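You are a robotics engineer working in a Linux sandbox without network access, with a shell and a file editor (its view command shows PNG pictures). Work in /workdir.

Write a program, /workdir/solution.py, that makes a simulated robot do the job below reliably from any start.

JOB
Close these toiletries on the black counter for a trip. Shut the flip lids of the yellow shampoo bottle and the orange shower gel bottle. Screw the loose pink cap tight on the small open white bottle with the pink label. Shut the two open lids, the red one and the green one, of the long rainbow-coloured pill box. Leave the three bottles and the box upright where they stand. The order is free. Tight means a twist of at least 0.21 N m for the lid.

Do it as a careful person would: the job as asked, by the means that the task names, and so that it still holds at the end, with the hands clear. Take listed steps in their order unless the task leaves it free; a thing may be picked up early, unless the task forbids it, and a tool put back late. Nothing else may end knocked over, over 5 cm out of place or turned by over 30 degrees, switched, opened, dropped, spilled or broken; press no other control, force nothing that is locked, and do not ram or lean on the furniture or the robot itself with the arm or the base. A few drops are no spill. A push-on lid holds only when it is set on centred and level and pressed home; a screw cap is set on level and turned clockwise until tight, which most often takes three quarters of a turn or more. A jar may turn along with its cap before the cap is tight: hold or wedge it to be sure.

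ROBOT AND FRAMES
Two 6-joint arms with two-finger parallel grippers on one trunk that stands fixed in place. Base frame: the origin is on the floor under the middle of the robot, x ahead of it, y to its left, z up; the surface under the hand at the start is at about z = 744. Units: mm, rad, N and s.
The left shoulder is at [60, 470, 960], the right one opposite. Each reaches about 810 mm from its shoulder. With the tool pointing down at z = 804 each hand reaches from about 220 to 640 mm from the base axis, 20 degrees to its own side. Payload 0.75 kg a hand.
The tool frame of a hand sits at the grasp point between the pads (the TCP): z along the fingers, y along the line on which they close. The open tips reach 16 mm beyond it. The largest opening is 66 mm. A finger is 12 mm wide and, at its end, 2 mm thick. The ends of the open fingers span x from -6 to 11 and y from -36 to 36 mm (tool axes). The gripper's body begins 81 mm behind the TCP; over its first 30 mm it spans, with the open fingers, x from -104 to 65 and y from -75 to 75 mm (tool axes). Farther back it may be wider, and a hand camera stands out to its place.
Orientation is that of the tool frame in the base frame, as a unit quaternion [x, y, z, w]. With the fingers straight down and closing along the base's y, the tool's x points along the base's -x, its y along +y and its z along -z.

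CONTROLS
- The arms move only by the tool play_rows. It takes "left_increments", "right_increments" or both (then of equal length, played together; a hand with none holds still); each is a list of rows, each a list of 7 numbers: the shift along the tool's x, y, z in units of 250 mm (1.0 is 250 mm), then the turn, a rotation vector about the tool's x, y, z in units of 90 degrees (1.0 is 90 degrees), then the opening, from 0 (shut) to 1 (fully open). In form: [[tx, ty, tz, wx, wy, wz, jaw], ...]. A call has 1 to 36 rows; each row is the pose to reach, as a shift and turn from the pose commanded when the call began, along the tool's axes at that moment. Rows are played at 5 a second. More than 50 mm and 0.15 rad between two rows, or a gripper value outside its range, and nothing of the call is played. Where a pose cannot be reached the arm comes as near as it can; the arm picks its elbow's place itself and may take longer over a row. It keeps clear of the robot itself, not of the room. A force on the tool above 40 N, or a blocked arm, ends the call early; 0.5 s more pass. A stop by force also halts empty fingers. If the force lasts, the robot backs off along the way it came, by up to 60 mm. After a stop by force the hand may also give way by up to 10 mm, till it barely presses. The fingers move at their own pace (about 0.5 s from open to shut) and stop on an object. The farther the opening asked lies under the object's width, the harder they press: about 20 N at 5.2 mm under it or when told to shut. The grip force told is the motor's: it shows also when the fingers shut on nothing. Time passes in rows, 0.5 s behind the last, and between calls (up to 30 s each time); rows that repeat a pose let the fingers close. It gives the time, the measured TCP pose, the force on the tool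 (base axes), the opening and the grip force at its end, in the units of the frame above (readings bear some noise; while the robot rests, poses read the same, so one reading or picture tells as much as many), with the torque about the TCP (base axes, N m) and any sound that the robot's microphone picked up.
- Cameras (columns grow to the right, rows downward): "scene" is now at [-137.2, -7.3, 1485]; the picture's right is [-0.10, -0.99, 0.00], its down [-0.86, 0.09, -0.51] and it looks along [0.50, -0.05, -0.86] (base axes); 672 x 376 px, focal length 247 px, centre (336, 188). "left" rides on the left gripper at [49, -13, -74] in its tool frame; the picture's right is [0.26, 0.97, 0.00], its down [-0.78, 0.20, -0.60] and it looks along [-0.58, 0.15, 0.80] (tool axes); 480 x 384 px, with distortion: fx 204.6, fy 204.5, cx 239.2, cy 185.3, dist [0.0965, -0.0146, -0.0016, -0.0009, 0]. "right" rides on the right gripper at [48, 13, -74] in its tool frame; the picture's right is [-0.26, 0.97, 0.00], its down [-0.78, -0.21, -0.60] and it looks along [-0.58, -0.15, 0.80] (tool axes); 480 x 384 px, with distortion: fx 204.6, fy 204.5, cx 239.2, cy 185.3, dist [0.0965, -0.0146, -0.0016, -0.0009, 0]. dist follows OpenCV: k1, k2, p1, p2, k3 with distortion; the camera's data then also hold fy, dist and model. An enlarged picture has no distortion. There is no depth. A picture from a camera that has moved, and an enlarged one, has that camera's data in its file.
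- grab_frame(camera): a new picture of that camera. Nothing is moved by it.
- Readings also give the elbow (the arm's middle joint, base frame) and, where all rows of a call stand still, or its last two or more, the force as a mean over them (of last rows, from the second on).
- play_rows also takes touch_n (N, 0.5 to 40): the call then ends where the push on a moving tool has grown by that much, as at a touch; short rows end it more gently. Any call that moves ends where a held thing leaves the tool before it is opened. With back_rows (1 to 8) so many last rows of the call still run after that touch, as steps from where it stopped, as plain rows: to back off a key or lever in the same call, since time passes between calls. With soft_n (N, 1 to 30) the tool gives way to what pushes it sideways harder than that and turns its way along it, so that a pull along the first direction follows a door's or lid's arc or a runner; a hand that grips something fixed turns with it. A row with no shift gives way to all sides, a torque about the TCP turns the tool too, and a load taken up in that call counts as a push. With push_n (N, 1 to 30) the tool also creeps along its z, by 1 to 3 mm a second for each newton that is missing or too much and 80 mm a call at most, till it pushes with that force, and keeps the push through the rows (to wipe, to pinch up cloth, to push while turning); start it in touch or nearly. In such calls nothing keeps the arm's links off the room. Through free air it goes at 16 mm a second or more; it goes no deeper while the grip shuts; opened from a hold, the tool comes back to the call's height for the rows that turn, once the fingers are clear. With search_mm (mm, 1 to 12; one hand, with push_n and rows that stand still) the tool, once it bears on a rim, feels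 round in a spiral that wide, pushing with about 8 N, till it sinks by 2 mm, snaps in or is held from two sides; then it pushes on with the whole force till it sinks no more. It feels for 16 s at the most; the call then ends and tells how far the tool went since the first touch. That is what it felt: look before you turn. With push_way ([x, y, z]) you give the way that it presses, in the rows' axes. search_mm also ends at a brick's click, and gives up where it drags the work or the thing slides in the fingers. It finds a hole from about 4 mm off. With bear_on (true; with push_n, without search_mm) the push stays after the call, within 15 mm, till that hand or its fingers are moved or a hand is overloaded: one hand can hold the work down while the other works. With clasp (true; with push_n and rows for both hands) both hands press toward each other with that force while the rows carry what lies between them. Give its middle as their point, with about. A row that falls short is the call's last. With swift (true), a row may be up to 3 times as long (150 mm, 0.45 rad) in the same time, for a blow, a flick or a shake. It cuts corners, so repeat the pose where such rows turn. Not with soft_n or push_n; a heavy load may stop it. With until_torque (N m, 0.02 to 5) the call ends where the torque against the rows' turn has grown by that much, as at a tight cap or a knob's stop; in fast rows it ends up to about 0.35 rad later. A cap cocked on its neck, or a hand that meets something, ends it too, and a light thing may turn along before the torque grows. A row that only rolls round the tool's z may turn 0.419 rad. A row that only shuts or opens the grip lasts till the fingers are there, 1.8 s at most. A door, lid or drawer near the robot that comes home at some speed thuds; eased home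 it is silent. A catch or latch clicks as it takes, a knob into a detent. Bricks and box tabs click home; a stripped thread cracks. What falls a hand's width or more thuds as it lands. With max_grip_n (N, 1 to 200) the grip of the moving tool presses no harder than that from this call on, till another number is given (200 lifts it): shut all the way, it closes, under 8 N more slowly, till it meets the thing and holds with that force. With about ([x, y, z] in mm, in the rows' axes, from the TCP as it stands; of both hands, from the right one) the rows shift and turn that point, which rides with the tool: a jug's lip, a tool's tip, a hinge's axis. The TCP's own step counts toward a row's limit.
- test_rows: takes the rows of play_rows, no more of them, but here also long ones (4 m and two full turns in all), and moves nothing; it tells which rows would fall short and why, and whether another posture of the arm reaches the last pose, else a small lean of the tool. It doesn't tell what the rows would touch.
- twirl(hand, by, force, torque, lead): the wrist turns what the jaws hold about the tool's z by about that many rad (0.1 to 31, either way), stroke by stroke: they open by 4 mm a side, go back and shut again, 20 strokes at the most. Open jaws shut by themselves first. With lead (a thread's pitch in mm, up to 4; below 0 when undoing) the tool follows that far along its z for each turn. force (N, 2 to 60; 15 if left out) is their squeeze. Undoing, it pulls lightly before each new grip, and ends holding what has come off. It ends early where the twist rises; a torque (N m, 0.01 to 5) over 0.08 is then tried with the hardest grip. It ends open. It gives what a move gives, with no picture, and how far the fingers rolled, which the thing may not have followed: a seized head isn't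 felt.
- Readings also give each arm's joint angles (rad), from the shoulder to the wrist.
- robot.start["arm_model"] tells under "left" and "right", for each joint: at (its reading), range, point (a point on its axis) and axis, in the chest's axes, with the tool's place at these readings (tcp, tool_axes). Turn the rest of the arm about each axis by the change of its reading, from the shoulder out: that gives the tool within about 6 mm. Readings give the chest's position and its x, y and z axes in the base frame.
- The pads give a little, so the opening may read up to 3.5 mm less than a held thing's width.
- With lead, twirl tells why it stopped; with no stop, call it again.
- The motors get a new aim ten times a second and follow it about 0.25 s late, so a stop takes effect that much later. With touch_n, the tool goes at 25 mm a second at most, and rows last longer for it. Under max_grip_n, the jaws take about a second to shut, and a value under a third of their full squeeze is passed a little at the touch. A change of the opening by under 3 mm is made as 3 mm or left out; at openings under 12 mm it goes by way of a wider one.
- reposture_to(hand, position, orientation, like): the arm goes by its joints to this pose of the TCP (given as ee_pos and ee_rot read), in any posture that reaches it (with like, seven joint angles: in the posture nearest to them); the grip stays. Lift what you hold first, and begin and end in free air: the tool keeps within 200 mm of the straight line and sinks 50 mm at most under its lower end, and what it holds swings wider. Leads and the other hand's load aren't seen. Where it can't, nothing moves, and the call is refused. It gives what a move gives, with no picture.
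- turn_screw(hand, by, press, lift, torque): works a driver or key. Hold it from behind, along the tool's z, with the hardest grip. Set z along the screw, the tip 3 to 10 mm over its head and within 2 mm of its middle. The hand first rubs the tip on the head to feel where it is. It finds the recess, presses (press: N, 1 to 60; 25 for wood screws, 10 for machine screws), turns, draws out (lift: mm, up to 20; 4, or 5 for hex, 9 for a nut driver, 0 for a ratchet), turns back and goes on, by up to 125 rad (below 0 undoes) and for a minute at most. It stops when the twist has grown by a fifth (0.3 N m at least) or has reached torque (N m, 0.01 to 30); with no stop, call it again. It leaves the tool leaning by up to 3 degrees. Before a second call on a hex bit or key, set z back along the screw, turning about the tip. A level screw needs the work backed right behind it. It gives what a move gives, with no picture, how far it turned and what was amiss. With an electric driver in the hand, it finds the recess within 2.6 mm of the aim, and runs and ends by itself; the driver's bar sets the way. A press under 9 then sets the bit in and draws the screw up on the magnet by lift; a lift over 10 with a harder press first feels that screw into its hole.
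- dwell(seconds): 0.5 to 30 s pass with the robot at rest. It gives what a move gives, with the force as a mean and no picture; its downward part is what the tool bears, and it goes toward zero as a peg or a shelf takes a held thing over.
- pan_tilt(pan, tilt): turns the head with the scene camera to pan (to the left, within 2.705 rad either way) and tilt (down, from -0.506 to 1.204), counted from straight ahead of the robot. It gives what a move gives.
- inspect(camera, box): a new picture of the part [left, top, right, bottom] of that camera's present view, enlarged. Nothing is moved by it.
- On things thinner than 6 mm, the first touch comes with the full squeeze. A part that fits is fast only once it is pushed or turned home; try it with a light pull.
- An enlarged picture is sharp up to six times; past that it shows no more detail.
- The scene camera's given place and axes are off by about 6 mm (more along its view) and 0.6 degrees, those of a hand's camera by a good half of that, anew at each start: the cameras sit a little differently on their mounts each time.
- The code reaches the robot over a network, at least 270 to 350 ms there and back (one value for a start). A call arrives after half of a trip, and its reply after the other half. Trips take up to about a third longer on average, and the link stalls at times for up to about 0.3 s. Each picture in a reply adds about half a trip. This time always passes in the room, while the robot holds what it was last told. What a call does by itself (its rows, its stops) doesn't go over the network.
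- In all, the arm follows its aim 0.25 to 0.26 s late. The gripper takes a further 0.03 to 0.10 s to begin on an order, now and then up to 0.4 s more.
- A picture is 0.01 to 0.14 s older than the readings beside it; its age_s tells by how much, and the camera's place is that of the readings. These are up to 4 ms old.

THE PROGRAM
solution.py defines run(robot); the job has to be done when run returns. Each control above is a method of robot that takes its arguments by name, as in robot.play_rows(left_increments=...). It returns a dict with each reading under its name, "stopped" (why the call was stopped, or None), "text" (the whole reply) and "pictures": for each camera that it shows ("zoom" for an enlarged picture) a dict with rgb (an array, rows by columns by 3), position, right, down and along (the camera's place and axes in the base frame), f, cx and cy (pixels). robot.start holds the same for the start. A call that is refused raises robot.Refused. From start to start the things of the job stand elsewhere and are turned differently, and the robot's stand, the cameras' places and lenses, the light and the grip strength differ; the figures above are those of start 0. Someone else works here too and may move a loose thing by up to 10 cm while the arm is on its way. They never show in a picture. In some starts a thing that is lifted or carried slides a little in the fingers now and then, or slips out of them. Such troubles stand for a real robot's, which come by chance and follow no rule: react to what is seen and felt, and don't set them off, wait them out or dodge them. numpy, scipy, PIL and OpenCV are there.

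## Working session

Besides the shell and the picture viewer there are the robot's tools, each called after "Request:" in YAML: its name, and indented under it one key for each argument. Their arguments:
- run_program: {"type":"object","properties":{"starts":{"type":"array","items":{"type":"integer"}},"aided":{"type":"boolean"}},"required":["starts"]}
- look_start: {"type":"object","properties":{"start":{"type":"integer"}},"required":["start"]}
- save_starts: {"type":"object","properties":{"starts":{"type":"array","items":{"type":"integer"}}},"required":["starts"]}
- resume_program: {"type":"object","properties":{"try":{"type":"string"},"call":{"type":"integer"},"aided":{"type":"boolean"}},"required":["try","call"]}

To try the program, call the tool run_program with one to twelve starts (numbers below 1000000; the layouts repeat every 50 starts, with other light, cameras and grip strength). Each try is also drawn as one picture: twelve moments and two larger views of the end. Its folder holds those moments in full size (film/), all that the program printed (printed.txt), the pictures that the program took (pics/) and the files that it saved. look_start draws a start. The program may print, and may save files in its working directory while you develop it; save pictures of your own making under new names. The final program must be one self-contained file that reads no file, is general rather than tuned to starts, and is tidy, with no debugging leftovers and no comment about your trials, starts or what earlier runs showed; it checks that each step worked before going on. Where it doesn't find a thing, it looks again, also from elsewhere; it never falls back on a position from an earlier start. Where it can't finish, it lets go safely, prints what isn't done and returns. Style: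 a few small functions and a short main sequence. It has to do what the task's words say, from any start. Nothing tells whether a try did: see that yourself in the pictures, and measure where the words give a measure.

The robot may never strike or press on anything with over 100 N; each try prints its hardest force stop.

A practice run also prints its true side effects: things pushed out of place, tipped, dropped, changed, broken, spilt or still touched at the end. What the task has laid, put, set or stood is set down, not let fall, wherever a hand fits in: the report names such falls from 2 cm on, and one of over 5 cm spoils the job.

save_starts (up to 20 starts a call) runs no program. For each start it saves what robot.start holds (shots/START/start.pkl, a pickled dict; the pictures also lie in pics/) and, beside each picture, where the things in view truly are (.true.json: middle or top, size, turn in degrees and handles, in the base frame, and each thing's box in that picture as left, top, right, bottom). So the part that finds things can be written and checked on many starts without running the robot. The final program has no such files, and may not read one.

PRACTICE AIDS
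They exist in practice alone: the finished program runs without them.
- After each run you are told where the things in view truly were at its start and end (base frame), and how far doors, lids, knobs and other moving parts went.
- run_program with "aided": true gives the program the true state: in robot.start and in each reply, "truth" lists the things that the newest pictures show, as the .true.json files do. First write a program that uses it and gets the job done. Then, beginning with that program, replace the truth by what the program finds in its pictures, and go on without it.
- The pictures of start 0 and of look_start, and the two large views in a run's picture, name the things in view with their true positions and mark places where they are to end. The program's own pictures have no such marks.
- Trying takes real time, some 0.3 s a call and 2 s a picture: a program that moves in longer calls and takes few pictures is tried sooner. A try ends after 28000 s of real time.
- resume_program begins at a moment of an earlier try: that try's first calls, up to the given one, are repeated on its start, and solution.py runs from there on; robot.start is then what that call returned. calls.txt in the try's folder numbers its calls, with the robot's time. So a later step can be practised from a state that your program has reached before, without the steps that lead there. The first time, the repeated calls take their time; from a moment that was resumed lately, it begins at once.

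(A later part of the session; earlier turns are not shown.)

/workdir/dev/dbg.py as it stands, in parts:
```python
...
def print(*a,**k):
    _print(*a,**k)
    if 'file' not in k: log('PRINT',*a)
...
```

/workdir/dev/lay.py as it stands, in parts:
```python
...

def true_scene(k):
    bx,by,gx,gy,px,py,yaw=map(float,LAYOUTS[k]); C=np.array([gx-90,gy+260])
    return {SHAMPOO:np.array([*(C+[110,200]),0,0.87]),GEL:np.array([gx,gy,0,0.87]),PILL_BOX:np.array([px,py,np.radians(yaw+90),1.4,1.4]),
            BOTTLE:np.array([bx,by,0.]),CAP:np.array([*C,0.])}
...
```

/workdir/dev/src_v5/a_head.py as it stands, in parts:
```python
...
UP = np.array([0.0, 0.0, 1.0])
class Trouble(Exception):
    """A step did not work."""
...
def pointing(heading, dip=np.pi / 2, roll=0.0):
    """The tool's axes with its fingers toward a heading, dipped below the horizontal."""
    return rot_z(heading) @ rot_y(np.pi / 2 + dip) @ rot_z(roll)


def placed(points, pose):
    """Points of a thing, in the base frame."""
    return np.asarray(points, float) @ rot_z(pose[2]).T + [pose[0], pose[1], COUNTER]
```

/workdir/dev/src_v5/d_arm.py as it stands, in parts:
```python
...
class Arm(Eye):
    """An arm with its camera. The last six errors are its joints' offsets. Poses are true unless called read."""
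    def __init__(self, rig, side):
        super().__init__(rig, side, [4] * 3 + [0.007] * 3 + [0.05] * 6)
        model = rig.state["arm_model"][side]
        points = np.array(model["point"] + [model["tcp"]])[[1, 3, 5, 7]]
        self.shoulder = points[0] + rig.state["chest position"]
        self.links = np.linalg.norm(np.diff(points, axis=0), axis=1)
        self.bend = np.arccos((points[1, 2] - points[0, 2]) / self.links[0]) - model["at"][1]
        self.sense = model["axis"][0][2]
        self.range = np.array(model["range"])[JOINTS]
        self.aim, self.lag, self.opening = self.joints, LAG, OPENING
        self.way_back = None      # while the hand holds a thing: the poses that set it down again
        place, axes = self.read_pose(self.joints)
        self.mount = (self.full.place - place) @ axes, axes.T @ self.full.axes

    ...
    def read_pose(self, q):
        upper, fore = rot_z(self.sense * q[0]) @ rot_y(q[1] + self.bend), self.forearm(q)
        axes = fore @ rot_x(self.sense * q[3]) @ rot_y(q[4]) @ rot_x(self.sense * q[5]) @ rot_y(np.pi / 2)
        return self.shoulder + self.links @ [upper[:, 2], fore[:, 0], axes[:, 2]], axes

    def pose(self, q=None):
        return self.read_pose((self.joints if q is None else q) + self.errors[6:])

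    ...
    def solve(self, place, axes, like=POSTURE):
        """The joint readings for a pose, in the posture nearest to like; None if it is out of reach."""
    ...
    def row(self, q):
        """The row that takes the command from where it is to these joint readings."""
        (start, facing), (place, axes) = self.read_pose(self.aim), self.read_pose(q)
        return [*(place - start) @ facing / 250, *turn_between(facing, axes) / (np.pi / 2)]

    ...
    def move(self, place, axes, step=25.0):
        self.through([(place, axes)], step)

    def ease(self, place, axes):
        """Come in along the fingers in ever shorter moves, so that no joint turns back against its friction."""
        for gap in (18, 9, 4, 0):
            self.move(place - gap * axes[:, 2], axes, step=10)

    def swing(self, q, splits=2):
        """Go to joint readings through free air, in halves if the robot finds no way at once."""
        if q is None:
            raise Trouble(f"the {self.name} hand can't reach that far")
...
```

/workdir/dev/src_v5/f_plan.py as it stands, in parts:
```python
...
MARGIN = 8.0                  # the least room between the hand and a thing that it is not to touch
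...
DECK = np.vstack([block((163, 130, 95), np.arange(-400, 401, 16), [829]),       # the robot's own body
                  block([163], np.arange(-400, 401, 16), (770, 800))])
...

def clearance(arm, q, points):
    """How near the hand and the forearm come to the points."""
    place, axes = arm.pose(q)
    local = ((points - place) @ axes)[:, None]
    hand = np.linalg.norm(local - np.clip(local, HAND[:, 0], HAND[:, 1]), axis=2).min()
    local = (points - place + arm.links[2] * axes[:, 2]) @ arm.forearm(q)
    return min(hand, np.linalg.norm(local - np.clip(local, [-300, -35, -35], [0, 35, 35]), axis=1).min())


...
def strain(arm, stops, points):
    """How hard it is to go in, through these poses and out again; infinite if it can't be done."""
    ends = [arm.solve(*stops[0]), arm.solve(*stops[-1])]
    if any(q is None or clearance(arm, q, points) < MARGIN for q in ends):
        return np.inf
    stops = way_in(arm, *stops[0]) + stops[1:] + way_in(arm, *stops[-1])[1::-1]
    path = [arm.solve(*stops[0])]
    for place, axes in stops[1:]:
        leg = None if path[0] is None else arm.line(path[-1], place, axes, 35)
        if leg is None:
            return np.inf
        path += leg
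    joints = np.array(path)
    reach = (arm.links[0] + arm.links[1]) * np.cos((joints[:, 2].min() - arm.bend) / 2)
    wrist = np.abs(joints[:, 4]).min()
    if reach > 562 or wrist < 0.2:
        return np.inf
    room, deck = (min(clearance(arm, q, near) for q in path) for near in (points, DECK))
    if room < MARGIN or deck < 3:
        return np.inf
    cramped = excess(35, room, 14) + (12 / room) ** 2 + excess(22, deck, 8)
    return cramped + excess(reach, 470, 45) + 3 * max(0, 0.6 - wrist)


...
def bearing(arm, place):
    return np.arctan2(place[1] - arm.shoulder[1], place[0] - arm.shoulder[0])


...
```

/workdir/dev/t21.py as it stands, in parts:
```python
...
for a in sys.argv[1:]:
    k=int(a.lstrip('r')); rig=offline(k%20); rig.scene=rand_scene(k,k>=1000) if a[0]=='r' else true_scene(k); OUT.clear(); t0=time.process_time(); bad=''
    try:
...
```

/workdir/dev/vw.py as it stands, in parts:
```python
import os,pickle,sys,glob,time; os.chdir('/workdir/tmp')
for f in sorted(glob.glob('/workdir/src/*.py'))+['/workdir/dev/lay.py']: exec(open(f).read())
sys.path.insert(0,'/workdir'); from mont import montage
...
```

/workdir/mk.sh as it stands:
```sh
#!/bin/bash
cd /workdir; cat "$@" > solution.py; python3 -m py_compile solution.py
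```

```bash
cd /workdir && cp dev/final_v5.py solution.py; grep -E "PLAN|WORK|AIM|SETON|TWIST|PRINT" runs/035_start41/log.txt | cut -c1-170; echo; awk '/hold the white/{f=1} f&&/ r \[/{print; n++} n>9{exit}' runs/035_start41/log.txt | sed -E 's/tilt [0-9.]+ //' | cut -c1-170; echo; sed -n '340,661p' runs/034_start41/calls.txt | awk '{k=$4=="play_rows"?"p":$4=="inspect"?"i":$4=="reposture_to"?"R":$4=="dwell"?"D":"g"; if(k=="D") printf "\n%s(%ds):",$1,$2; printf "%s",k}'; echo; echo "widths of the right hand on the bottle in logged runs:"; for d in runs/0{24,25,31,32,33,35}_*; do awk '/hold the white/{f=1} f&&/ r \[/{for(i=1;i<=NF;i++) if($i=="w"&&$(i+1)<60){printf "%s/%s ",$(i+1),$(i+3); exit}}' $d/log.txt; done; echo
```

```text
   PLAN reach the shampoo lid left z [0.0, -0.0, -1.0] x [-0.93, 0.37, -0.0] cost 1.8 q [0.3, 0.1, 1.7, 0.0, 1.4, -0.0]
   PLAN reach the shower gel lid right z [0.16, 0.19, -0.97] x [-0.64, -0.73, -0.25] cost 4.1 q [0.8, 0.3, 1.5, -0.0, 1.1, -0.0]
   PLAN reach the green pill box lid right z [0.0, 0.0, -1.0] x [-0.95, -0.32, -0.0] cost 3.9 q [1.1, 0.5, 1.6, -0.0, 1.0, 0.7]
   PLAN reach the red pill box lid left z [0.12, -0.22, -0.97] x [0.31, 0.93, -0.17] cost 5.0 q [1.0, 0.7, 1.4, 0.0, 0.8, -0.8]
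   WORK 17.93814025158077 [311.1 175.    0. ] [281.1 295.    0. ]
   PLAN carry the pink cap left z [0.35, 0.08, -0.93] x [-0.91, -0.22, -0.36] cost 8.2 q [1.1, 0.5, 2.0, -0.6, 0.7, 1.9]
   PLAN carry the white bottle left z [0.7, 0.0, -0.72] x [-0.72, -0.0, -0.7] cost 0.3 q [1.1, 0.3, 2.3, 1.7, -0.7, -0.8]
   PLAN hold the white bottle right z [0.37, 0.93, -0.1] x [-0.04, -0.09, -1.0] cost 6.8 q [1.2, 1.1, 1.3, -0.0, -0.7, 0.0]
   PLAN take the pink cap left z [0.0, -0.0, -1.0] x [-0.76, 0.65, -0.0] cost 1.5 q [0.7, 0.3, 2.4, 0.0, 0.5, -0.1]
   AIM white bottle off [2.4 0.1] fit 0.43; pink cap off [-0.4  0.1] fit 0.54;
   SETON True direct rim 121.7
   TWIST 0.38 at 1.87
   PLAN carry the white bottle left z [0.7, 0.0, -0.72] x [-0.72, -0.0, -0.7] cost 0.3 q [1.2, 0.4, 2.2, -1.3, 0.7, 2.3]
PRINT Everything is shut.

#317 475.6 repos r [ 297.6  124.  1093.7]  F [ -5.7 -15.3  -0.1] Mz -0.03 w 66.1 g 0.0 q6 -0.01   
#320 479.7 play_11 r [293.3 129.1 825.5] err [-1.6  2.9  2.5] 0.3 F [ -4.  -12.    9.2] Mz 0.06 w 66.1 g 0.1 q6 0.01   
#326 485.8 play_4 r [308.6 155.4 819.1] err [ 1.3 -0.8 -0.7] 0.1 F [ -5.  -15.4   8.2] Mz 0.03 w 66.1 g 0.0 q6 0.01   
#327 487.1 play_1 r [309.5 164.7 818.5] err [-1.1  0.1 -0.4] 0.2 F [ -6.1 -15.8   7.7] Mz 0.05 w 66.1 g 0.1 q6 0.01   
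#328 488.2 play_1 r [311.8 170.  819. ] err [-0.7  0.8  0.6] 0.7 F [ -6.4 -16.7   7.9] Mz -0.04 w 66.1 g 0.0 q6 0.01   
#329 489.2 play_1 r [316.4 170.9 817. ] err [ 2.4 -2.  -1. ] 0.7 F [ -4.8 -15.6   8.8] Mz 0.01 w 66.1 g 0.0 q6 0.01   
#330 490.2 play_1 r [316.5 171.9 818.4]  F [-1.7 -4.1  1.8] Mz -0.07 w 66.1 g 0.1 q6 0.01   
#331 492.2 play_2 r [315.6 172.2 818.4]  F [-2.  -3.   1.4] Mz -0.05 w 43.7 g 21.0 q6 0.02   
#332 493.2 play_1 r [315.9 172.9 819.6]  F [ -7.3 -14.    5.9] Mz -0.05 w 43.7 g 20.4 q6 0.02   
#379 588.8 play_2 r [320.2 174.  820.5]  F [ 0.3 -0.8 -0.4] Mz 0.0 w 47.3 g 0.1 q6 0.01   

iiiRiiip
348(537s):DgiiipppppppppppppppRpiiiiiiRiip
380(578s):DgiiipppppppiiipiiipiiippppppRpiiiRiip
418(626s):DgiiippppppRppppppRpiiiiiiiiiiiiiiiiiiRiip
460(700s):DgiiippppppRppppppRpiiiiiiiiiiiiiiiiiiRiip
502(775s):DgiiippppppRppppppRRpiiiiiiiiiiiiiiiiiiRiip
545(852s):DgiiippppppRppppppRpiiiiiiiiiiiiiiiiiiRiip
587(926s):DgiiippppppRppppppRpiiiiiiRiip
617(964s):DgiiipppppppiiipiiipiiipiiipiiippppppRpiiiiii
widths of the right hand on the bottle in logged runs:
42.9/25.7 43.7/33.0 42.7/32.4 43.8/32.4 43.6/26.0 43.3/23.9 41.5/28.3 42.4/33.0 42.9/32.3 42.9/32.5 43.0/26.9 44.3/32.9 42.0/31.3 44.9/20.0 42.8/33.0 43.0/23.3 45.2/28.1 43.2/32.8 42.6/32.6 44.3/32.0 44.0/32.1 43.3/32.5 43.4/24.0 43.3/23.6 44.3/32.4 43.2/32.5 43.4/26.5 42.1/31.8 45.2/25.6 41.9/31.6 43.3/21.6 43.4/33.2 43.7/21.0 
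```

```bash
cd /workdir && cat > solution.py <<'E'
import numpy as np, cv2
def run(robot):
    print({k: v for k, v in robot.start.items() if k.startswith('right_')})
    for _ in range(2):
        r = robot.dwell(seconds=1.0)
        print(r['right_width'], r['right_grip_force'])
    ims = []
    for cam in ('right', 'left'):
        ims.append(robot.grab_frame(camera=cam)['pictures'][cam]['rgb'])
    z = robot.inspect(camera='scene', box=[230, 190, 398, 284])['pictures']['zoom']['rgb']
    ims.append(cv2.resize(z, (686, 384)))
    cv2.imwrite('probe.png', np.hstack(ims)[:, :, ::-1])
E
```

```text
(no output)
```

Request:
resume_program:
  try: "034_start41"
  call: 428

```text
start 41: the program ran to its end; ended at 640 s after 5 calls; force stops 0; side effects: none; picture: runs/036_start41/film.png
truly, at the start (base frame, mm): junior shampoo bottle flip lid middle [410.0, 340.0, 958.0], turned to 50.0 degrees (shut 0.0, open 150.0); shower gel bottle flip lid middle [390.0, -120.0, 938.0], turned to 50.0 degrees (shut 0.0, open 150.0); polish remover bottle middle [342.0, 203.0, 810.0], turned -28.0 degrees; flip middle [329.0, -12.0, 789.0], turned to 80.0 degrees (shut 0.0, open 125.0); flip middle [280.0, -72.0, 789.0], turned to 80.0 degrees (shut 0.0, open 125.0); junior shampoo bottle middle [400.0, 340.0, 841.0], turned -90.0 degrees; shower gel bottle middle [380.0, -120.0, 832.0], turned -90.0 degrees; flip middle [282.0, -40.0, 768.0], turned to -0.0 degrees (shut 0.0, open 125.0); flip middle [249.0, -81.0, 768.0], turned to -0.0 degrees (shut 0.0, open 125.0); flip middle [298.0, -20.0, 768.0], turned to -0.0 degrees (shut 0.0, open 125.0); flip middle [233.0, -101.0, 768.0], turned to -0.0 degrees (shut 0.0, open 125.0); flip middle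 [216.0, -121.0, 768.0], turned to -0.0 degrees (shut 0.0, open 125.0); pill box middle [266.0, -61.0, 755.0], turned -129.0 degrees; lid middle [290.0, 140.0, 753.0], turned -90.0 degrees; spare pump head middle [522.0, 499.0, 895.0], slid to -0.0 (shut 0.0, open 11.0); funnel middle [550.0, 270.0, 783.0], turned 70.0 degrees
truly, at the end (base frame, mm): junior shampoo bottle flip lid middle [400.0, 340.0, 944.0], turned to -0.0 degrees (shut 0.0, open 150.0); shower gel bottle flip lid middle [380.0, -120.0, 924.0], turned to -0.0 degrees (shut 0.0, open 150.0); polish remover bottle middle [267.0, 189.0, 810.0], turned -28.0 degrees; flip middle [315.0, 2.0, 768.0], turned to -0.0 degrees (shut 0.0, open 125.0); flip middle [266.0, -59.0, 768.0], turned to -0.0 degrees (shut 0.0, open 125.0); flip middle [299.0, -18.0, 768.0], turned to -0.0 degrees (shut 0.0, open 125.0); lid middle [416.0, 206.0, 753.0], turned -91.0 degrees; flip middle [283.0, -39.0, 768.0], turned to -0.0 degrees (shut 0.0, open 125.0); pill box middle [267.0, -59.0, 755.0], turned -129.0 degrees; flip middle [250.0, -79.0, 768.0], turned to -0.0 degrees (shut 0.0, open 125.0); junior shampoo bottle middle [400.0, 340.0, 841.0], turned -90.0 degrees; flip middle [234.0, -99.0, 768.0], turned to -0.0 degrees (shut 0.0, open 125.0); flip middle [217.0, -119.0, 768.0], turned to -0.0 degrees (shut 0.0, open 125.0); shower gel bottle middle [380.0, -120.0, 832.0], turned -90.0 degrees; tumbler middle [540.0, 110.0, 790.0], turned -90.0 degrees; funnel middle [550.0, 270.0, 783.0], turned 70.0 degrees
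truly, parts that move: junior shampoo bottle flip lid turns from 0 (shut) to 150 (open) degrees: 50 at the start, -0 to 50 on the way, -0 at the end; shower gel bottle flip lid turns from 0 (shut) to 150 (open) degrees: 50 at the start, -0 to 50 on the way, -0 at the end; flip turns from 0 (shut) to 125 (open) degrees: 80 at the start, 80 to 80 on the way, 80 at the end; flip turns from 0 (shut) to 125 (open) degrees: 80 at the start, -0 to 80 on the way, -0 at the end; flip turns from 0 (shut) to 125 (open) degrees: -0 at the start, -0 to -0 on the way, -0 at the end; flip turns from 0 (shut) to 125 (open) degrees: -0 at the start, -0 to -0 on the way, -0 at the end; flip turns from 0 (shut) to 125 (open) degrees: -0 at the start, -0 to -0 on the way, -0 at the end; flip turns from 0 (shut) to 125 (open) degrees: -0 at the start, -0 to -0 on the way, -0 at the end
{'right_ee_pos': [249.7, 144.6, 841.7], 'right_ee_rot': [-0.517, 0.528, 0.469, 0.483], 'right_force': [-1.7, -2.3, 1.2], 'right_mean force': [-1.74, -2.63, 1.23], 'right_moment': [0.09, 0.02, 0.0], 'right_width': 0.0, 'right_grip_force': 16.5, 'right_joint angles': [1.152, 0.906, 0.0, 1.583, -0.515, -0.887, 0.3], 'right_elbow': [170.9, -221.0, 1098.0]}
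0.0 16.5
0.0 16.3
```

```bash
cd /workdir && cp dev/final_v5.py solution.py; ls -dt runs/* | head -2; find runs -name probe.png
```

```text
runs/036_start41
runs/035_start41
runs/036_start41/probe.png
```

View /workdir/runs/036_start41/probe.png

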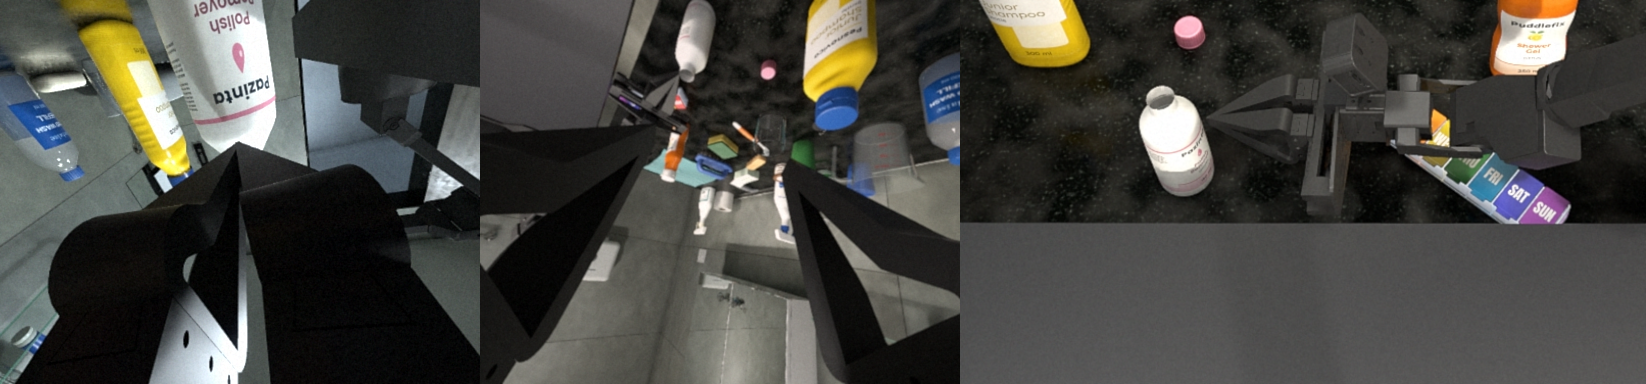

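```bash
cd /workdir && ls runs/034_start41/pics | grep png | tr '\n' ' ' | cut -c1-6000 | tail -c 3600; echo; awk '$4=="inspect"||$4=="grab_frame"{n++; if($1>=396&&$1<=424) printf "%s:%d ",$1,n}' runs/034_start41/calls.txt
```

```text
png 165_zoom.png 166_zoom.png 167_zoom.png 168_zoom.png 169_zoom.png 171_zoom.png 172_zoom.png 173_zoom.png 174_zoom.png 176_zoom.png 177_zoom.png 178_zoom.png 182_right.png 183_zoom.png 184_zoom.png 185_zoom.png 200_zoom.png 201_zoom.png 202_zoom.png 203_zoom.png 204_zoom.png 205_zoom.png 206_zoom.png 207_zoom.png 208_zoom.png 211_zoom.png 212_zoom.png 213_zoom.png 216_left.png 217_zoom.png 218_zoom.png 219_zoom.png 234_zoom.png 235_zoom.png 236_zoom.png 237_zoom.png 238_zoom.png 239_zoom.png 240_zoom.png 241_zoom.png 242_zoom.png 243_zoom.png 244_zoom.png 245_zoom.png 246_zoom.png 247_zoom.png 248_zoom.png 249_zoom.png 250_zoom.png 251_zoom.png 252_zoom.png 254_zoom.png 255_zoom.png 257_zoom.png 258_zoom.png 261_left.png 262_zoom.png 263_zoom.png 264_zoom.png 288_zoom.png 289_zoom.png 290_zoom.png 291_zoom.png 292_zoom.png 293_zoom.png 295_zoom.png 296_zoom.png 300_left.png 301_zoom.png 302_zoom.png 303_zoom.png 311_zoom.png 312_zoom.png 313_zoom.png 315_zoom.png 316_zoom.png 317_zoom.png 319_zoom.png 320_zoom.png 321_zoom.png 323_zoom.png 324_zoom.png 326_zoom.png 328_zoom.png 329_zoom.png 330_zoom.png 339_zoom.png 340_zoom.png 341_zoom.png 344_zoom.png 345_zoom.png 348_right.png 349_zoom.png 350_zoom.png 351_zoom.png 368_zoom.png 369_zoom.png 370_zoom.png 371_zoom.png 372_zoom.png 373_zoom.png 374_zoom.png 375_zoom.png 376_zoom.png 377_zoom.png 378_zoom.png 379_zoom.png 380_zoom.png 382_zoom.png 383_zoom.png 385_zoom.png 386_zoom.png 387_zoom.png 390_left.png 391_zoom.png 392_zoom.png 393_zoom.png 412_zoom.png 413_zoom.png 414_zoom.png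 415_zoom.png 416_zoom.png 417_zoom.png 419_zoom.png 420_zoom.png 423_left.png 424_zoom.png 425_zoom.png 426_zoom.png 435_zoom.png 436_zoom.png 437_zoom.png 439_zoom.png 440_zoom.png 441_zoom.png 443_zoom.png 444_zoom.png 445_zoom.png 454_zoom.png 455_zoom.png 456_zoom.png 459_zoom.png 460_zoom.png 463_right.png 464_zoom.png 465_zoom.png 466_zoom.png 482_zoom.png 483_zoom.png 484_zoom.png 486_zoom.png 487_zoom.png 488_zoom.png 489_zoom.png 490_zoom.png 491_zoom.png 492_zoom.png 493_zoom.png 494_zoom.png 495_zoom.png 497_zoom.png 498_zoom.png 499_zoom.png 500_zoom.png 501_zoom.png 503_zoom.png 504_zoom.png 507_right.png 508_zoom.png 509_zoom.png 510_zoom.png 527_zoom.png 528_zoom.png 529_zoom.png 530_zoom.png 531_zoom.png 532_zoom.png 533_zoom.png 534_zoom.png 535_zoom.png 536_zoom.png 537_zoom.png 538_zoom.png 539_zoom.png 540_zoom.png 541_zoom.png 543_zoom.png 544_zoom.png 545_zoom.png 547_zoom.png 548_zoom.png 551_right.png 552_zoom.png 553_zoom.png 554_zoom.png 572_zoom.png 573_zoom.png 574_zoom.png 575_zoom.png 577_zoom.png 578_zoom.png 579_zoom.png 580_zoom.png 581_zoom.png 582_zoom.png 583_zoom.png 584_zoom.png 585_zoom.png 586_zoom.png 587_zoom.png 588_zoom.png 589_zoom.png 590_zoom.png 592_zoom.png 593_zoom.png 597_right.png 598_zoom.png 599_zoom.png 600_zoom.png 616_zoom.png 617_zoom.png 618_zoom.png 619_zoom.png 620_zoom.png 621_zoom.png 622_zoom.png 623_zoom.png 624_zoom.png 625_zoom.png 626_zoom.png 627_zoom.png 628_zoom.png 630_zoom.png 631_zoom.png 632_zoom.png 633_zoom.png 634_zoom.png 636_zoom.png 637_zoom.png 640_right.png 641_zoom.png 642_zoom.png 643_zoom.png 659_zoom.png 660_zoom.png 661_zoom.png 662_zoom.png 663_zoom.png 664_zoom.png 666_zoom.png 667_zoom.png 671_left.png 672_zoom.png 673_zoom.png 674_zoom.png 682_zoom.png 683_zoom.png 684_zoom.png 686_zoom.png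 687_zoom.png 688_zoom.png 690_zoom.png 691_zoom.png 692_zoom.png 694_zoom.png 695_zoom.png 696_zoom.png 698_zoom.png 699_zoom.png 700_zoom.png 709_zoom.png 710_zoom.png 711_zoom.png 712_zoom.png 713_zoom.png 714_zoom.png 

396:214 397:215 398:216 400:217 401:218 402:219 411:220 412:221 413:222 415:223 416:224 419:225 420:226 421:227 422:228 
```

```bash
cd /workdir && cat > dev/probe2.py <<'E'
import pickle
def run(robot):
    class Stub: pass
    rig = Stub(); rig.state = dict(START0); arm = Arm(rig, 'right'); rig.state.update({k: v for k, v in robot.start.items() if k != 'pictures'})
    arm.aim = arm.joints
    p, R = arm.pose(); print('now', p.round(), 'deck %.1f' % clearance(arm, arm.joints, DECK), 'shoulder', arm.shoulder)
    shown = 0
    for x, y, h, sw in itertools.product((267, 290, 310, 330), (189, 120), (74, 81), (0, -0.24, -0.48, 0.24)):
        spot = np.array([x, y, 0.]); place, axes = placed(h * UP, spot), pointing(bearing(arm, spot) + sw, 0.1)
        q = arm.solve(place, axes, arm.joints)
        if q is None: continue
        up = arm.solve(place - 50 * axes[:, 2] + 60 * UP, axes, arm.joints)
        if up is None: continue
        t = robot.test_rows(right_increments=[[*map(float, arm.row(k)), 1.0] for k in (up, q)])['text']
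        lines = [l for l in t.splitlines() if l.strip() and not l.startswith(('clock', 'left_', 'right_', 'chest', 'head pan'))]
        DATA.append((x, y, h, sw, q, clearance(arm, q, DECK), lines))
    pickle.dump(DATA, open('data.pkl', 'wb'))
DATA = []
E
python3 - <<'E'
import pickle
s=pickle.load(open('/workdir/shots/0/start.pkl','rb'))
import numpy as np
pic={k:(v if k!='rgb' else None) for k,v in s['pictures']['right'].items()}
def plain(v): return v.tolist() if isinstance(v,np.ndarray) else {k:plain(x) for k,x in v.items()} if isinstance(v,dict) else [plain(x) for x in v] if isinstance(v,(list,tuple)) else v
d={k:plain(s[k]) for k in ('arm_model','chest position','right_joint angles')}; d['pictures']={'right':plain(pic)}
open('/workdir/tmp/start0.py','w').write('START0=%r\n'%d)
E
./mk.sh src/*.py tmp/start0.py dev/probe2.py
```

```text
(no output)
```

Request:
resume_program:
  try: "034_start41"
  call: 428

```text
start 41: the program ran to its end; ended at 656 s after 61 calls; force stops 0; side effects: none; picture: runs/037_start41/film.png
truly, at the start (base frame, mm): junior shampoo bottle flip lid middle [410.0, 340.0, 958.0], turned to 50.0 degrees (shut 0.0, open 150.0); shower gel bottle flip lid middle [390.0, -120.0, 938.0], turned to 50.0 degrees (shut 0.0, open 150.0); polish remover bottle middle [342.0, 203.0, 810.0], turned -28.0 degrees; flip middle [329.0, -12.0, 789.0], turned to 80.0 degrees (shut 0.0, open 125.0); flip middle [280.0, -72.0, 789.0], turned to 80.0 degrees (shut 0.0, open 125.0); junior shampoo bottle middle [400.0, 340.0, 841.0], turned -90.0 degrees; shower gel bottle middle [380.0, -120.0, 832.0], turned -90.0 degrees; flip middle [282.0, -40.0, 768.0], turned to -0.0 degrees (shut 0.0, open 125.0); flip middle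 [249.0, -81.0, 768.0], turned to -0.0 degrees (shut 0.0, open 125.0); flip middle [298.0, -20.0, 768.0], turned to -0.0 degrees (shut 0.0, open 125.0); flip middle [233.0, -101.0, 768.0], turned to -0.0 degrees (shut 0.0, open 125.0); flip middle [216.0, -121.0, 768.0], turned to -0.0 degrees (shut 0.0, open 125.0); pill box middle [266.0, -61.0, 755.0], turned -129.0 degrees; lid middle [290.0, 140.0, 753.0], turned -90.0 degrees; spare pump head middle [522.0, 499.0, 895.0], slid to -0.0 (shut 0.0, open 11.0); funnel middle [550.0, 270.0, 783.0], turned 70.0 degrees
truly, at the end (base frame, mm): junior shampoo bottle flip lid middle [400.0, 340.0, 944.0], turned to -0.0 degrees (shut 0.0, open 150.0); shower gel bottle flip lid middle [380.0, -120.0, 924.0], turned to -0.0 degrees (shut 0.0, open 150.0); polish remover bottle middle [267.0, 189.0, 810.0], turned -28.0 degrees; flip middle [315.0, 2.0, 768.0], turned to -0.0 degrees (shut 0.0, open 125.0); flip middle [266.0, -59.0, 768.0], turned to -0.0 degrees (shut 0.0, open 125.0); flip middle [299.0, -18.0, 768.0], turned to -0.0 degrees (shut 0.0, open 125.0); lid middle [416.0, 206.0, 753.0], turned -91.0 degrees; flip middle [283.0, -39.0, 768.0], turned to -0.0 degrees (shut 0.0, open 125.0); pill box middle [267.0, -59.0, 755.0], turned -129.0 degrees; flip middle [250.0, -79.0, 768.0], turned to -0.0 degrees (shut 0.0, open 125.0); junior shampoo bottle middle [400.0, 340.0, 841.0], turned -90.0 degrees; flip middle [234.0, -99.0, 768.0], turned to -0.0 degrees (shut 0.0, open 125.0); flip middle [217.0, -119.0, 768.0], turned to -0.0 degrees (shut 0.0, open 125.0); shower gel bottle middle [380.0, -120.0, 832.0], turned -90.0 degrees; tumbler middle [540.0, 110.0, 790.0], turned -90.0 degrees; funnel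 middle [550.0, 270.0, 783.0], turned 70.0 degrees
truly, parts that move: junior shampoo bottle flip lid turns from 0 (shut) to 150 (open) degrees: 50 at the start, -0 to 50 on the way, -0 at the end; shower gel bottle flip lid turns from 0 (shut) to 150 (open) degrees: 50 at the start, -0 to 50 on the way, -0 at the end; flip turns from 0 (shut) to 125 (open) degrees: 80 at the start, 80 to 80 on the way, 80 at the end; flip turns from 0 (shut) to 125 (open) degrees: 80 at the start, 80 to 80 on the way, 80 at the end; flip turns from 0 (shut) to 125 (open) degrees: -0 at the start, -0 to -0 on the way, -0 at the end; flip turns from 0 (shut) to 125 (open) degrees: -0 at the start, -0 to -0 on the way, -0 at the end; flip turns from 0 (shut) to 125 (open) degrees: -0 at the start, -0 to -0 on the way, -0 at the end; flip turns from 0 (shut) to 125 (open) degrees: -0 at the start, -0 to -0 on the way, -0 at the end
now [250. 145. 841.] deck 9.8 shoulder [  60.2 -469.9  960. ]
```

```bash
cd /workdir && cp dev/final_v5.py solution.py; python3 - <<'E'
import pickle,glob
D=pickle.load(open(sorted(glob.glob('/workdir/runs/*/data.pkl'))[-1],'rb'))
print(D[0][-1])
for x,y,h,sw,q,c,l in sorted(D,key=lambda d:d[5]): print(x,y,h,sw,'deck %.1f'%c,' '.join(l)[:110])
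E
```

```text
["right hand would fall short: row 2 (row 2: the arm would meet the robot's body; short by 20.0 mm and 0.0 rad; no clear posture reaches the last pose from here; it does with the tool turned by [-0.244, 0.087, 0.0] rad about the base axes)"]
267 189 74 -0.24 deck 0.0 right hand would fall short: row 2 (row 2: the arm would meet the robot's body; short by 27.0 mm and 0.0 rad; 
267 189 74 -0.48 deck 0.0 right hand would fall short: row 1, 2 (row 1: the arm would meet the robot's body; short by 19.0 mm and 0.314 
267 189 81 -0.24 deck 0.0 right hand would fall short: row 2 (row 2: the arm would meet the robot's body; short by 16.0 mm and 0.0 rad; 
267 189 81 -0.48 deck 0.0 right hand would fall short: row 1, 2 (row 1: the arm would meet the robot's body; short by 22.0 mm and 0.314 
267 120 74 0 deck 0.0 right hand would fall short: row 2 (row 2: the arm would meet the robot's body; short by 25.0 mm and 0.0 rad; 
267 120 74 -0.24 deck 0.0 right hand would fall short: row 2 (row 2: the arm would meet the robot's body; short by 30.0 mm and 0.0 rad; 
267 120 74 -0.48 deck 0.0 right hand would fall short: row 1, 2 (row 1: the arm would meet the robot's body; short by 32.0 mm and 0.349 
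267 120 81 0 deck 0.0 right hand would fall short: row 2 (row 2: the arm would meet the robot's body; short by 15.0 mm and 0.0 rad; 
267 120 81 -0.24 deck 0.0 right hand would fall short: row 2 (row 2: the arm would meet the robot's body; short by 20.0 mm and 0.0 rad; 
267 120 81 -0.48 deck 0.0 right hand would fall short: row 1, 2 (row 1: the arm would meet the robot's body; short by 34.0 mm and 0.349 
290 189 74 -0.24 deck 0.0 right hand would fall short: row 2 (row 2: the arm would meet the robot's body; short by 18.0 mm and 0.0 rad; 
290 189 74 -0.48 deck 0.0 right hand would fall short: row 2 (row 2: the arm would meet the robot's body; short by 20.0 mm and 0.0 rad; 
290 189 81 -0.24 deck 0.0 right hand would fall short: row 2 (row 2: the arm would meet the robot's body; short by 8.0 mm and 0.0 rad; n
290 189 81 -0.48 deck 0.0 right hand would fall short: row 2 (row 2: the arm would meet the robot's body; short by 11.0 mm and 0.0 rad; 
290 120 74 -0.24 deck 0.0 right hand would fall short: row 2 (row 2: the arm would meet the robot's body; short by 22.0 mm and 0.0 rad; 
290 120 74 -0.48 deck 0.0 right hand would fall short: row 2 (row 2: the arm would meet the robot's body; short by 23.0 mm and 0.0 rad; 
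290 120 81 -0.24 deck 0.0 right hand would fall short: row 2 (row 2: the arm would meet the robot's body; short by 11.0 mm and 0.0 rad; 
290 120 81 -0.48 deck 0.0 right hand would fall short: row 2 (row 2: the arm would meet the robot's body; short by 12.0 mm and 0.0 rad; 
310 189 74 -0.24 deck 0.0 every row is in reach
310 189 81 -0.24 deck 0.0 every row is in reach
310 189 81 -0.48 deck 0.0 right hand would fall short: row 2 (row 2: the arm would meet the robot's body; short by 11.0 mm and 0.0 rad; 
310 120 74 -0.24 deck 0.0 right hand would fall short: row 2 (row 2: the arm would meet the robot's body; short by 8.0 mm and 0.0 rad; n
310 120 74 -0.48 deck 0.0 right hand would fall short: row 2 (row 2: the arm would meet the robot's body; short by 18.0 mm and 0.0 rad; 
310 120 81 -0.24 deck 0.0 every row is in reach
310 120 81 -0.48 deck 0.0 right hand would fall short: row 2 (row 2: the arm would meet the robot's body; short by 10.0 mm and 0.0 rad; 
330 120 74 -0.48 deck 0.0 right hand would fall short: row 2 (row 2: the arm would meet the robot's body; short by 18.0 mm and 0.0 rad; 
330 120 81 -0.24 deck 0.0 every row is in reach
330 120 81 -0.48 deck 0.0 right hand would fall short: row 2 (row 2: the arm would meet the robot's body; short by 10.0 mm and 0.0 rad; 
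330 120 74 -0.24 deck 0.3 every row is in reach
267 189 74 0 deck 1.2 right hand would fall short: row 2 (row 2: the arm would meet the robot's body; short by 20.0 mm and 0.0 rad; 
267 189 81 0 deck 1.2 right hand would fall short: row 2 (row 2: the arm would meet the robot's body; short by 11.0 mm and 0.0 rad; 
330 189 81 -0.24 deck 2.3 every row is in reach
330 189 74 -0.24 deck 3.0 every row is in reach
290 120 74 0 deck 10.7 every row is in reach
290 120 81 0 deck 10.7 every row is in reach
290 189 74 0 deck 14.8 every row is in reach
290 189 81 0 deck 17.4 every row is in reach
267 120 74 0.24 deck 18.5 every row is in reach
267 120 81 0.24 deck 18.6 every row is in reach
267 189 74 0.24 deck 21.9 every row is in reach
267 189 81 0.24 deck 22.2 every row is in reach
310 120 74 0 deck 23.1 every row is in reach
310 120 81 0 deck 23.1 every row is in reach
310 189 74 0 deck 27.7 every row is in reach
310 189 81 0 deck 30.3 every row is in reach
330 120 74 0 deck 36.2 every row is in reach
330 120 81 0 deck 37.1 every row is in reach
290 120 74 0.24 deck 37.9 every row is in reach
290 120 81 0.24 deck 38.2 every row is in reach
330 189 74 0 deck 40.4 every row is in reach
290 189 74 0.24 deck 41.7 every row is in reach
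290 189 81 0.24 deck 42.1 every row is in reach
330 189 81 0 deck 42.9 every row is in reach
310 120 74 0.24 deck 55.0 every row is in reach
310 120 81 0.24 deck 55.5 every row is in reach
310 189 74 0.24 deck 59.0 every row is in reach
310 189 81 0.24 deck 59.5 every row is in reach
330 120 74 0.24 deck 72.4 every row is in reach
330 120 81 0.24 deck 72.8 every row is in reach
330 189 74 0.24 deck 76.5 every row is in reach
330 189 81 0.24 deck 76.6 every row is in reach
```

```bash
cd /workdir && grep -E "short" runs/0{24,25,26,27,29,30,31,32,33,35}_*/log.txt | sed -E 's/ tilt.*q6 [-0-9.]+//' | cut -c1-260 | head -20; echo; grep -c . /dev/null; echo "largest errors at the end of moves:"; grep -hoE "^#[0-9]+ [0-9.]+ play_[0-9]+ [lr] \[[^]]*\] err \[[^]]*\] [0-9.]+" runs/0{24,25,31,32,33,35}_*/log.txt | python3 -c "
import sys,re,numpy as np
E=[]
for l in sys.stdin:
    m=re.findall(r'\[([^]]*)\]',l); p,e=(np.array(x.split(),float) for x in m); E.append((np.linalg.norm(e),p[2]))
E=np.array(E); print(len(E),np.percentile(E[:,0],[50,90,99,99.9,100]).round(1)); print(E[np.argsort(-E[:,0])[:12]].round().tolist())"
```

```text
runs/024_start65/log.txt:#193 310.0 play_8 r [ 257.6 -200.1  786.1]  {'push_n': 10} right hand out of reach, approached as far as the arm can: row 3 (row 3: the arm would meet the robot's body; short by 0.0 mm and 0.0 rad) 
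runs/024_start65/log.txt:#194 311.7 play_8 r [ 257.7 -200.4  785.5]  {'touch_n': 0.5} right hand out of reach, approached as far as the arm can: row 4 (row 4: the arm would meet the robot's body; short by 4.0 mm and 0.0 rad) 
runs/024_start65/log.txt:#267 426.4 play_6 l [284.2 115.7 822.3] err [0.1 0.7 7.3] 0.6  left hand out of reach, approached as far as the arm can: row 5 (row 5: the arm would meet the robot's body; short by 5.0 mm and 0.0 rad) 
runs/024_start65/log.txt:#396 647.1 play_1 l [277.4 113.  821.4] err [-2.4  0.5  2.6] 0.5  left hand out of reach, approached as far as the arm can: row 1 (row 1: the arm would meet the robot's body; short by 4.0 mm and 0.0 rad) 
runs/024_start65/log.txt:#397 648.1 play_1 l [277.4 113.  821.4] err [-5.1  0.5  5.4] 0.5  left hand out of reach, approached as far as the arm can: row 1 (row 1: the arm would meet the robot's body; short by 8.0 mm and 0.0 rad) 
runs/025_start22/log.txt:#283 444.5 play_11 r [291.4  98.4 847.7] err [-4.6  3.2 24.7] 0.4  right hand out of reach, approached as far as the arm can: row 11 (row 11: the arm would meet the robot's body; short by 25.0 mm and 0.0 rad) 
runs/025_start24/log.txt:#407 619.2 play_2 l [344.4 115.6 843.1]   left hand out of reach, approached as far as the arm can: row 1 (row 1: the arm can't take that pose from this posture; short by 0.0 mm and 0.07 rad) 

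0
largest errors at the end of moves:
2918 [ 1.9  4.4  8.5 14.3 30.7]
[[31.0, 843.0], [26.0, 843.0], [25.0, 848.0], [13.0, 818.0], [13.0, 783.0], [12.0, 788.0], [12.0, 860.0], [12.0, 837.0], [12.0, 826.0], [11.0, 815.0], [11.0, 820.0], [10.0, 815.0]]grep: runs/026_*/log.txt: No such file or directory
grep: runs/027_*/log.txt: No such file or directory
```

```bash
cd /workdir && python3 - <<'E'
def sub(p,a,b):
    s=open(p).read(); assert s.count(a)==1,(p,a); open(p,'w').write(s.replace(a,b))
sub('src/f_plan.py','''def clearance(arm, q, points):
    """How near the hand and the forearm come to the points."""
    place, axes = arm.pose(q)
''','''def clearance(arm, q, points):
    """How near the hand and the forearm come to the points, with the joints at these angles."""
    place, axes = arm.read_pose(q)
''')
sub('src/f_plan.py','clearance(arm, q, points) < MARGIN for q in ends','clearance(arm, q + arm.errors[6:], points) < MARGIN for q in ends')
sub('src/f_plan.py','''    room, deck = (min(clearance(arm, q, near) for q in path) for near in (points, DECK))
    if room < MARGIN or deck < 3:
''','''    true = joints + arm.errors[6:]
    room = min(clearance(arm, q, points) for q in true)
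    deck = min(clearance(arm, q, DECK) for q in [*true, *joints])     # the robot guards its body by its readings
    if room < MARGIN or deck < arm.berth:
''')
sub('src/d_arm.py','''        self.way_back = None ''','''        self.berth = 10.0         # the room that its plans leave to the robot's own body
        self.way_back = None ''')
sub('src/d_arm.py','''            self.move(place - gap * axes[:, 2], axes, step=10)
''','''            self.move(place - gap * axes[:, 2], axes, step=10)
        if np.linalg.norm(self.pose()[0] - place) > 15:
            self.berth += 6
            raise Trouble(f"the {self.name} hand stops short of {np.round(place)}")
''')
sub('dev/lay.py','\ndef true_scene','''LAYOUTS+=[[540,129,530,-170,388,-201,-83],[342,203,380,-120,266,-61,-129],[391,84,430,-170,389,-79,175],[486,-101,480,-220,373,-237,-100],[426,-63,430,-170,339,-70,93],
 [429,190,430,-120,308,-149,121],[422,30,430,-120,281,-59,95],[388,121,380,-170,295,-30,-98],[477,-19,430,-170,322,2,-179],[394,111,430,-220,351,-146,-76]]

def true_scene''')
sub('dev/t21.py',"OUT.clear(); t0","OUT.clear(); shake(rig,k); t0")
sub('dev/t21.py',"OUT=[]\n",'''OUT=[]
def shake(rig,k):
    seed=int(os.environ.get('NOISE',0))
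    if not seed: return
    r=np.random.default_rng(1000*seed+k); off=r.normal(0,4,2)
    for a in rig.arms: a.errors[6:]=r.normal(0,1,6)*[0.008,0.012,0.02,0.04,0.04,0.04]
    for t in rig.scene: rig.scene[t][:2]+=off+r.normal(0,1,2)
''')
E
head -5 dev/vw.py; ./mkd.sh; cp solution.py tmp/dbg_build.py
(NOISE=1 OMP_NUM_THREADS=1 python3 dev/t21.py 41 $(seq 0 24) > tmp/o1.txt 2>&1 &); NOISE=1 OMP_NUM_THREADS=1 python3 dev/t21.py $(seq 42 49) $(seq 25 40) > tmp/o2.txt 2>&1; sleep 100; echo finished
```

```text
import os,pickle,sys,glob,time; os.chdir('/workdir/tmp')
for f in sorted(glob.glob('/workdir/src/*.py'))+['/workdir/dev/lay.py']: exec(open(f).read())
sys.path.insert(0,'/workdir'); from mont import montage
np.set_printoptions(suppress=True,linewidth=220,precision=2)
def mkview(d):
Still running in the background as job /tmp/bash_jobs.1000/7d408f10d077 (pid 12749).
```

```bash
cd /workdir; for i in $(seq 55); do pgrep -f dev/t21.py >/dev/null || break; sleep 10; done; cat tmp/o1.txt tmp/o2.txt | sed -E 's/ bottle>\[[^]]*\] c[0-9.]+  / /; s/capping/cp/' | cut -c1-150
```

```text
41 2 4 5 6 cap>[283 295] c7.7 bottle>[298 175] c1.1 hold 5.1 cp 1.2 88s
0 4 4 3 3 cap>[325 295] c0.9 bottle>[295 175] c2.2 hold 2.1 cp 0.8 52s
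1 4 4 3 6 cap>[331 265] c2.4 bottle>[331 130] c1.9 hold 1.4 cp 0.6 55s
2 2 3 5 4 cap>[288 280] c1.9 bottle>[378 160] c0.2 hold 2.7 cp 1.9 61s
3 4 4 5 3 cap>[308 235] c0.5 bottle>[368 130] c3.0 hold 1.3 cp 1.3 50s
4 6 5 7 3 cap>[383 280] c2.6 bottle>[383 115] c3.3 hold 0.8 cp 2.3 46s
5 4 6 4 2 cap>[375 265] c2.4 bottle>[360 115] c0.3 hold 0.7 cp 1.2 35s
6 4 4 5 7 cap>[334 220] c2.4 bottle>[319 100] c2.5 hold 0.4 cp 1.1 58s
7 4 6 7 6 cap>[384 280] c2.7 bottle>[384 130] c0.3 hold 1.4 cp 1.6 38s
8 2 3 7 3 BAD there is no way to work on the white bottle 95s
9 4 4 7 5 cap>[342 250] c0.8 bottle>[342 115] c0.4 hold 1.0 cp 2.1 48s
10 3 5 7 7 cap>[328 265] c0.5 bottle>[343 145] c0.7 hold 1.8 cp 0.6 63s
11 4 4 5 4 cap>[337 295] c2.6 bottle>[382 175] c0.4 hold 6.0 cp 2.3 37s
12 3 4 5 5 cap>[341 295] c2.4 bottle>[326 175] c1.9 hold 3.3 cp 3.4 57s
13 4 4 4 6 cap>[322 280] c0.7 bottle>[322 130] c2.9 hold 1.3 cp 0.7 52s
14 4 4 3 2 cap>[285 220] c0.7 bottle>[375 130] c1.4 hold 1.3 cp 1.4 42s
15 2 3 6 3 cap>[262 220] c0.5 bottle>[277 100] c3.6 hold 0.3 cp 0.6 63s
16 2 3 5 3 cap>[296 250] c4.2 bottle>[326 130] c0.6 hold 0.6 cp 1.5 55s
17 4 4 3 2 cap>[330 220] c0.4 bottle>[315 100] c5.6 hold 0.3 cp 0.7 39s
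18 5 5 3 3 cap>[340 250] c2.3 bottle>[340 115] c0.5 hold 0.5 cp 0.5 48s
19 3 2 4 2 cap>[273 235] c0.8 bottle>[303 115] c0.9 hold 0.3 cp 1.0 56s
20 3 5 5 4 cap>[489 220] c2.1 bottle>[369 190] c0.6 hold 7.9 cp 4.1 36s
21 5 6 4 6 cap>[389 280] c2.5 bottle>[374 160] c0.6 hold 3.5 cp 2.3 36s
22 2 3 5 11 cap>[289 265] c2.4 bottle>[289 130] c0.8 hold 0.5 cp 2.2 51s
23 4 5 2 2 cap>[300 250] c0.2 bottle>[315 100] c3.1 hold 0.3 cp 0.4 46s
24 4 4 3 2 cap>[330 265] c2.0 bottle>[330 130] c6.0 hold 0.4 cp 1.0 42s
42 4 4 8 box>[349 -46] c2.5 9 box>[396 -91] c2.4 cap>[349 265] c4.6 bottle>[349 130] c0.1 hold 1.2 cp 1.9 51s
43 5 5 6 7 cap>[370 280] c2.3 bottle>[370 115] c4.2 hold 0.7 cp 1.5 49s
44 4 4 6 6 cap>[340 280] c2.2 bottle>[400 175] c2.8 hold 4.4 cp 2.8 54s
45 3 5 3 3 cap>[318 235] c2.3 bottle>[333 115] c0.4 hold 0.4 cp 0.6 49s
46 3 6 3 2 cap>[340 235] c0.5 bottle>[370 115] c0.3 hold 2.2 cp 1.4 37s
47 2 4 4 5 cap>[289 160] c6.1 bottle>[424 115] c0.2 hold 4.4 cp 3.5 37s
48 4 4 5 7 cap>[324 280] c1.2 bottle>[399 175] c1.9 hold 6.2 cp 1.5 50s
49 4 4 6 4 cap>[341 295] c5.3 bottle>[341 130] c0.4 hold 1.1 cp 1.2 44s
25 3 5 6 4 cap>[350 295] c2.2 bottle>[335 175] c2.0 hold 2.8 cp 4.4 39s
26 4 6 3 5 cap>[368 295] c1.2 bottle>[368 145] c0.8 hold 2.1 cp 0.8 39s
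27 3 6 8 5 cap>[341 280] c0.9 bottle>[356 160] c0.4 hold 11.0 cp 1.7 40s
28 4 4 5 4 cap>[321 250] c0.6 bottle>[381 145] c1.4 hold 2.9 cp 1.3 57s
29 4 6 8 box>[403  -8] c5.3 10 box>[457 -53] c5.3 cap>[388 265] c2.0 bottle>[388 130] c0.5 hold 1.6 cp 1.9 44s
30 2 3 5 5 cap>[281 250] c5.5 bottle>[341 145] c0.3 hold 1.8 cp 1.8 67s
31 5 5 9 inf BAD there is no way to red pill box lid 20s
32 4 4 5 11 cap>[340 295] c2.7 bottle>[385 175] c0.1 hold 4.5 cp 2.4 46s
33 4 4 7 6 cap>[342 250] c2.2 bottle>[342 115] c0.1 hold 0.4 cp 1.9 51s
34 4 4 3 2 cap>[308 250] c1.1 bottle>[308 100] c2.4 hold 0.3 cp 0.5 50s
35 4 6 5 4 bottle>[461 160] c0.1 cap>[386 280] c7.9 bottle>[386 145] c0.1 hold 3.0 cp 2.7 68s
36 4 4 9 5 cap>[339 280] c2.6 bottle>[339 145] c1.5 hold 1.9 cp 4.2 55s
37 3 5 5 3 cap>[338 295] c0.7 bottle>[323 175] c1.6 hold 8.9 cp 1.1 40s
38 3 5 8 8 cap>[458 205] c1.3 bottle>[338 175] c0.6 hold 3.1 cp 2.0 49s
39 4 4 3 2 cap>[308 235] c1.3 bottle>[323 115] c0.6 hold 0.3 cp 0.6 47s
40 6 6 3 3 cap>[392 250] c2.5 bottle>[392 115] c0.2 hold 1.1 cp 1.7 34s
```

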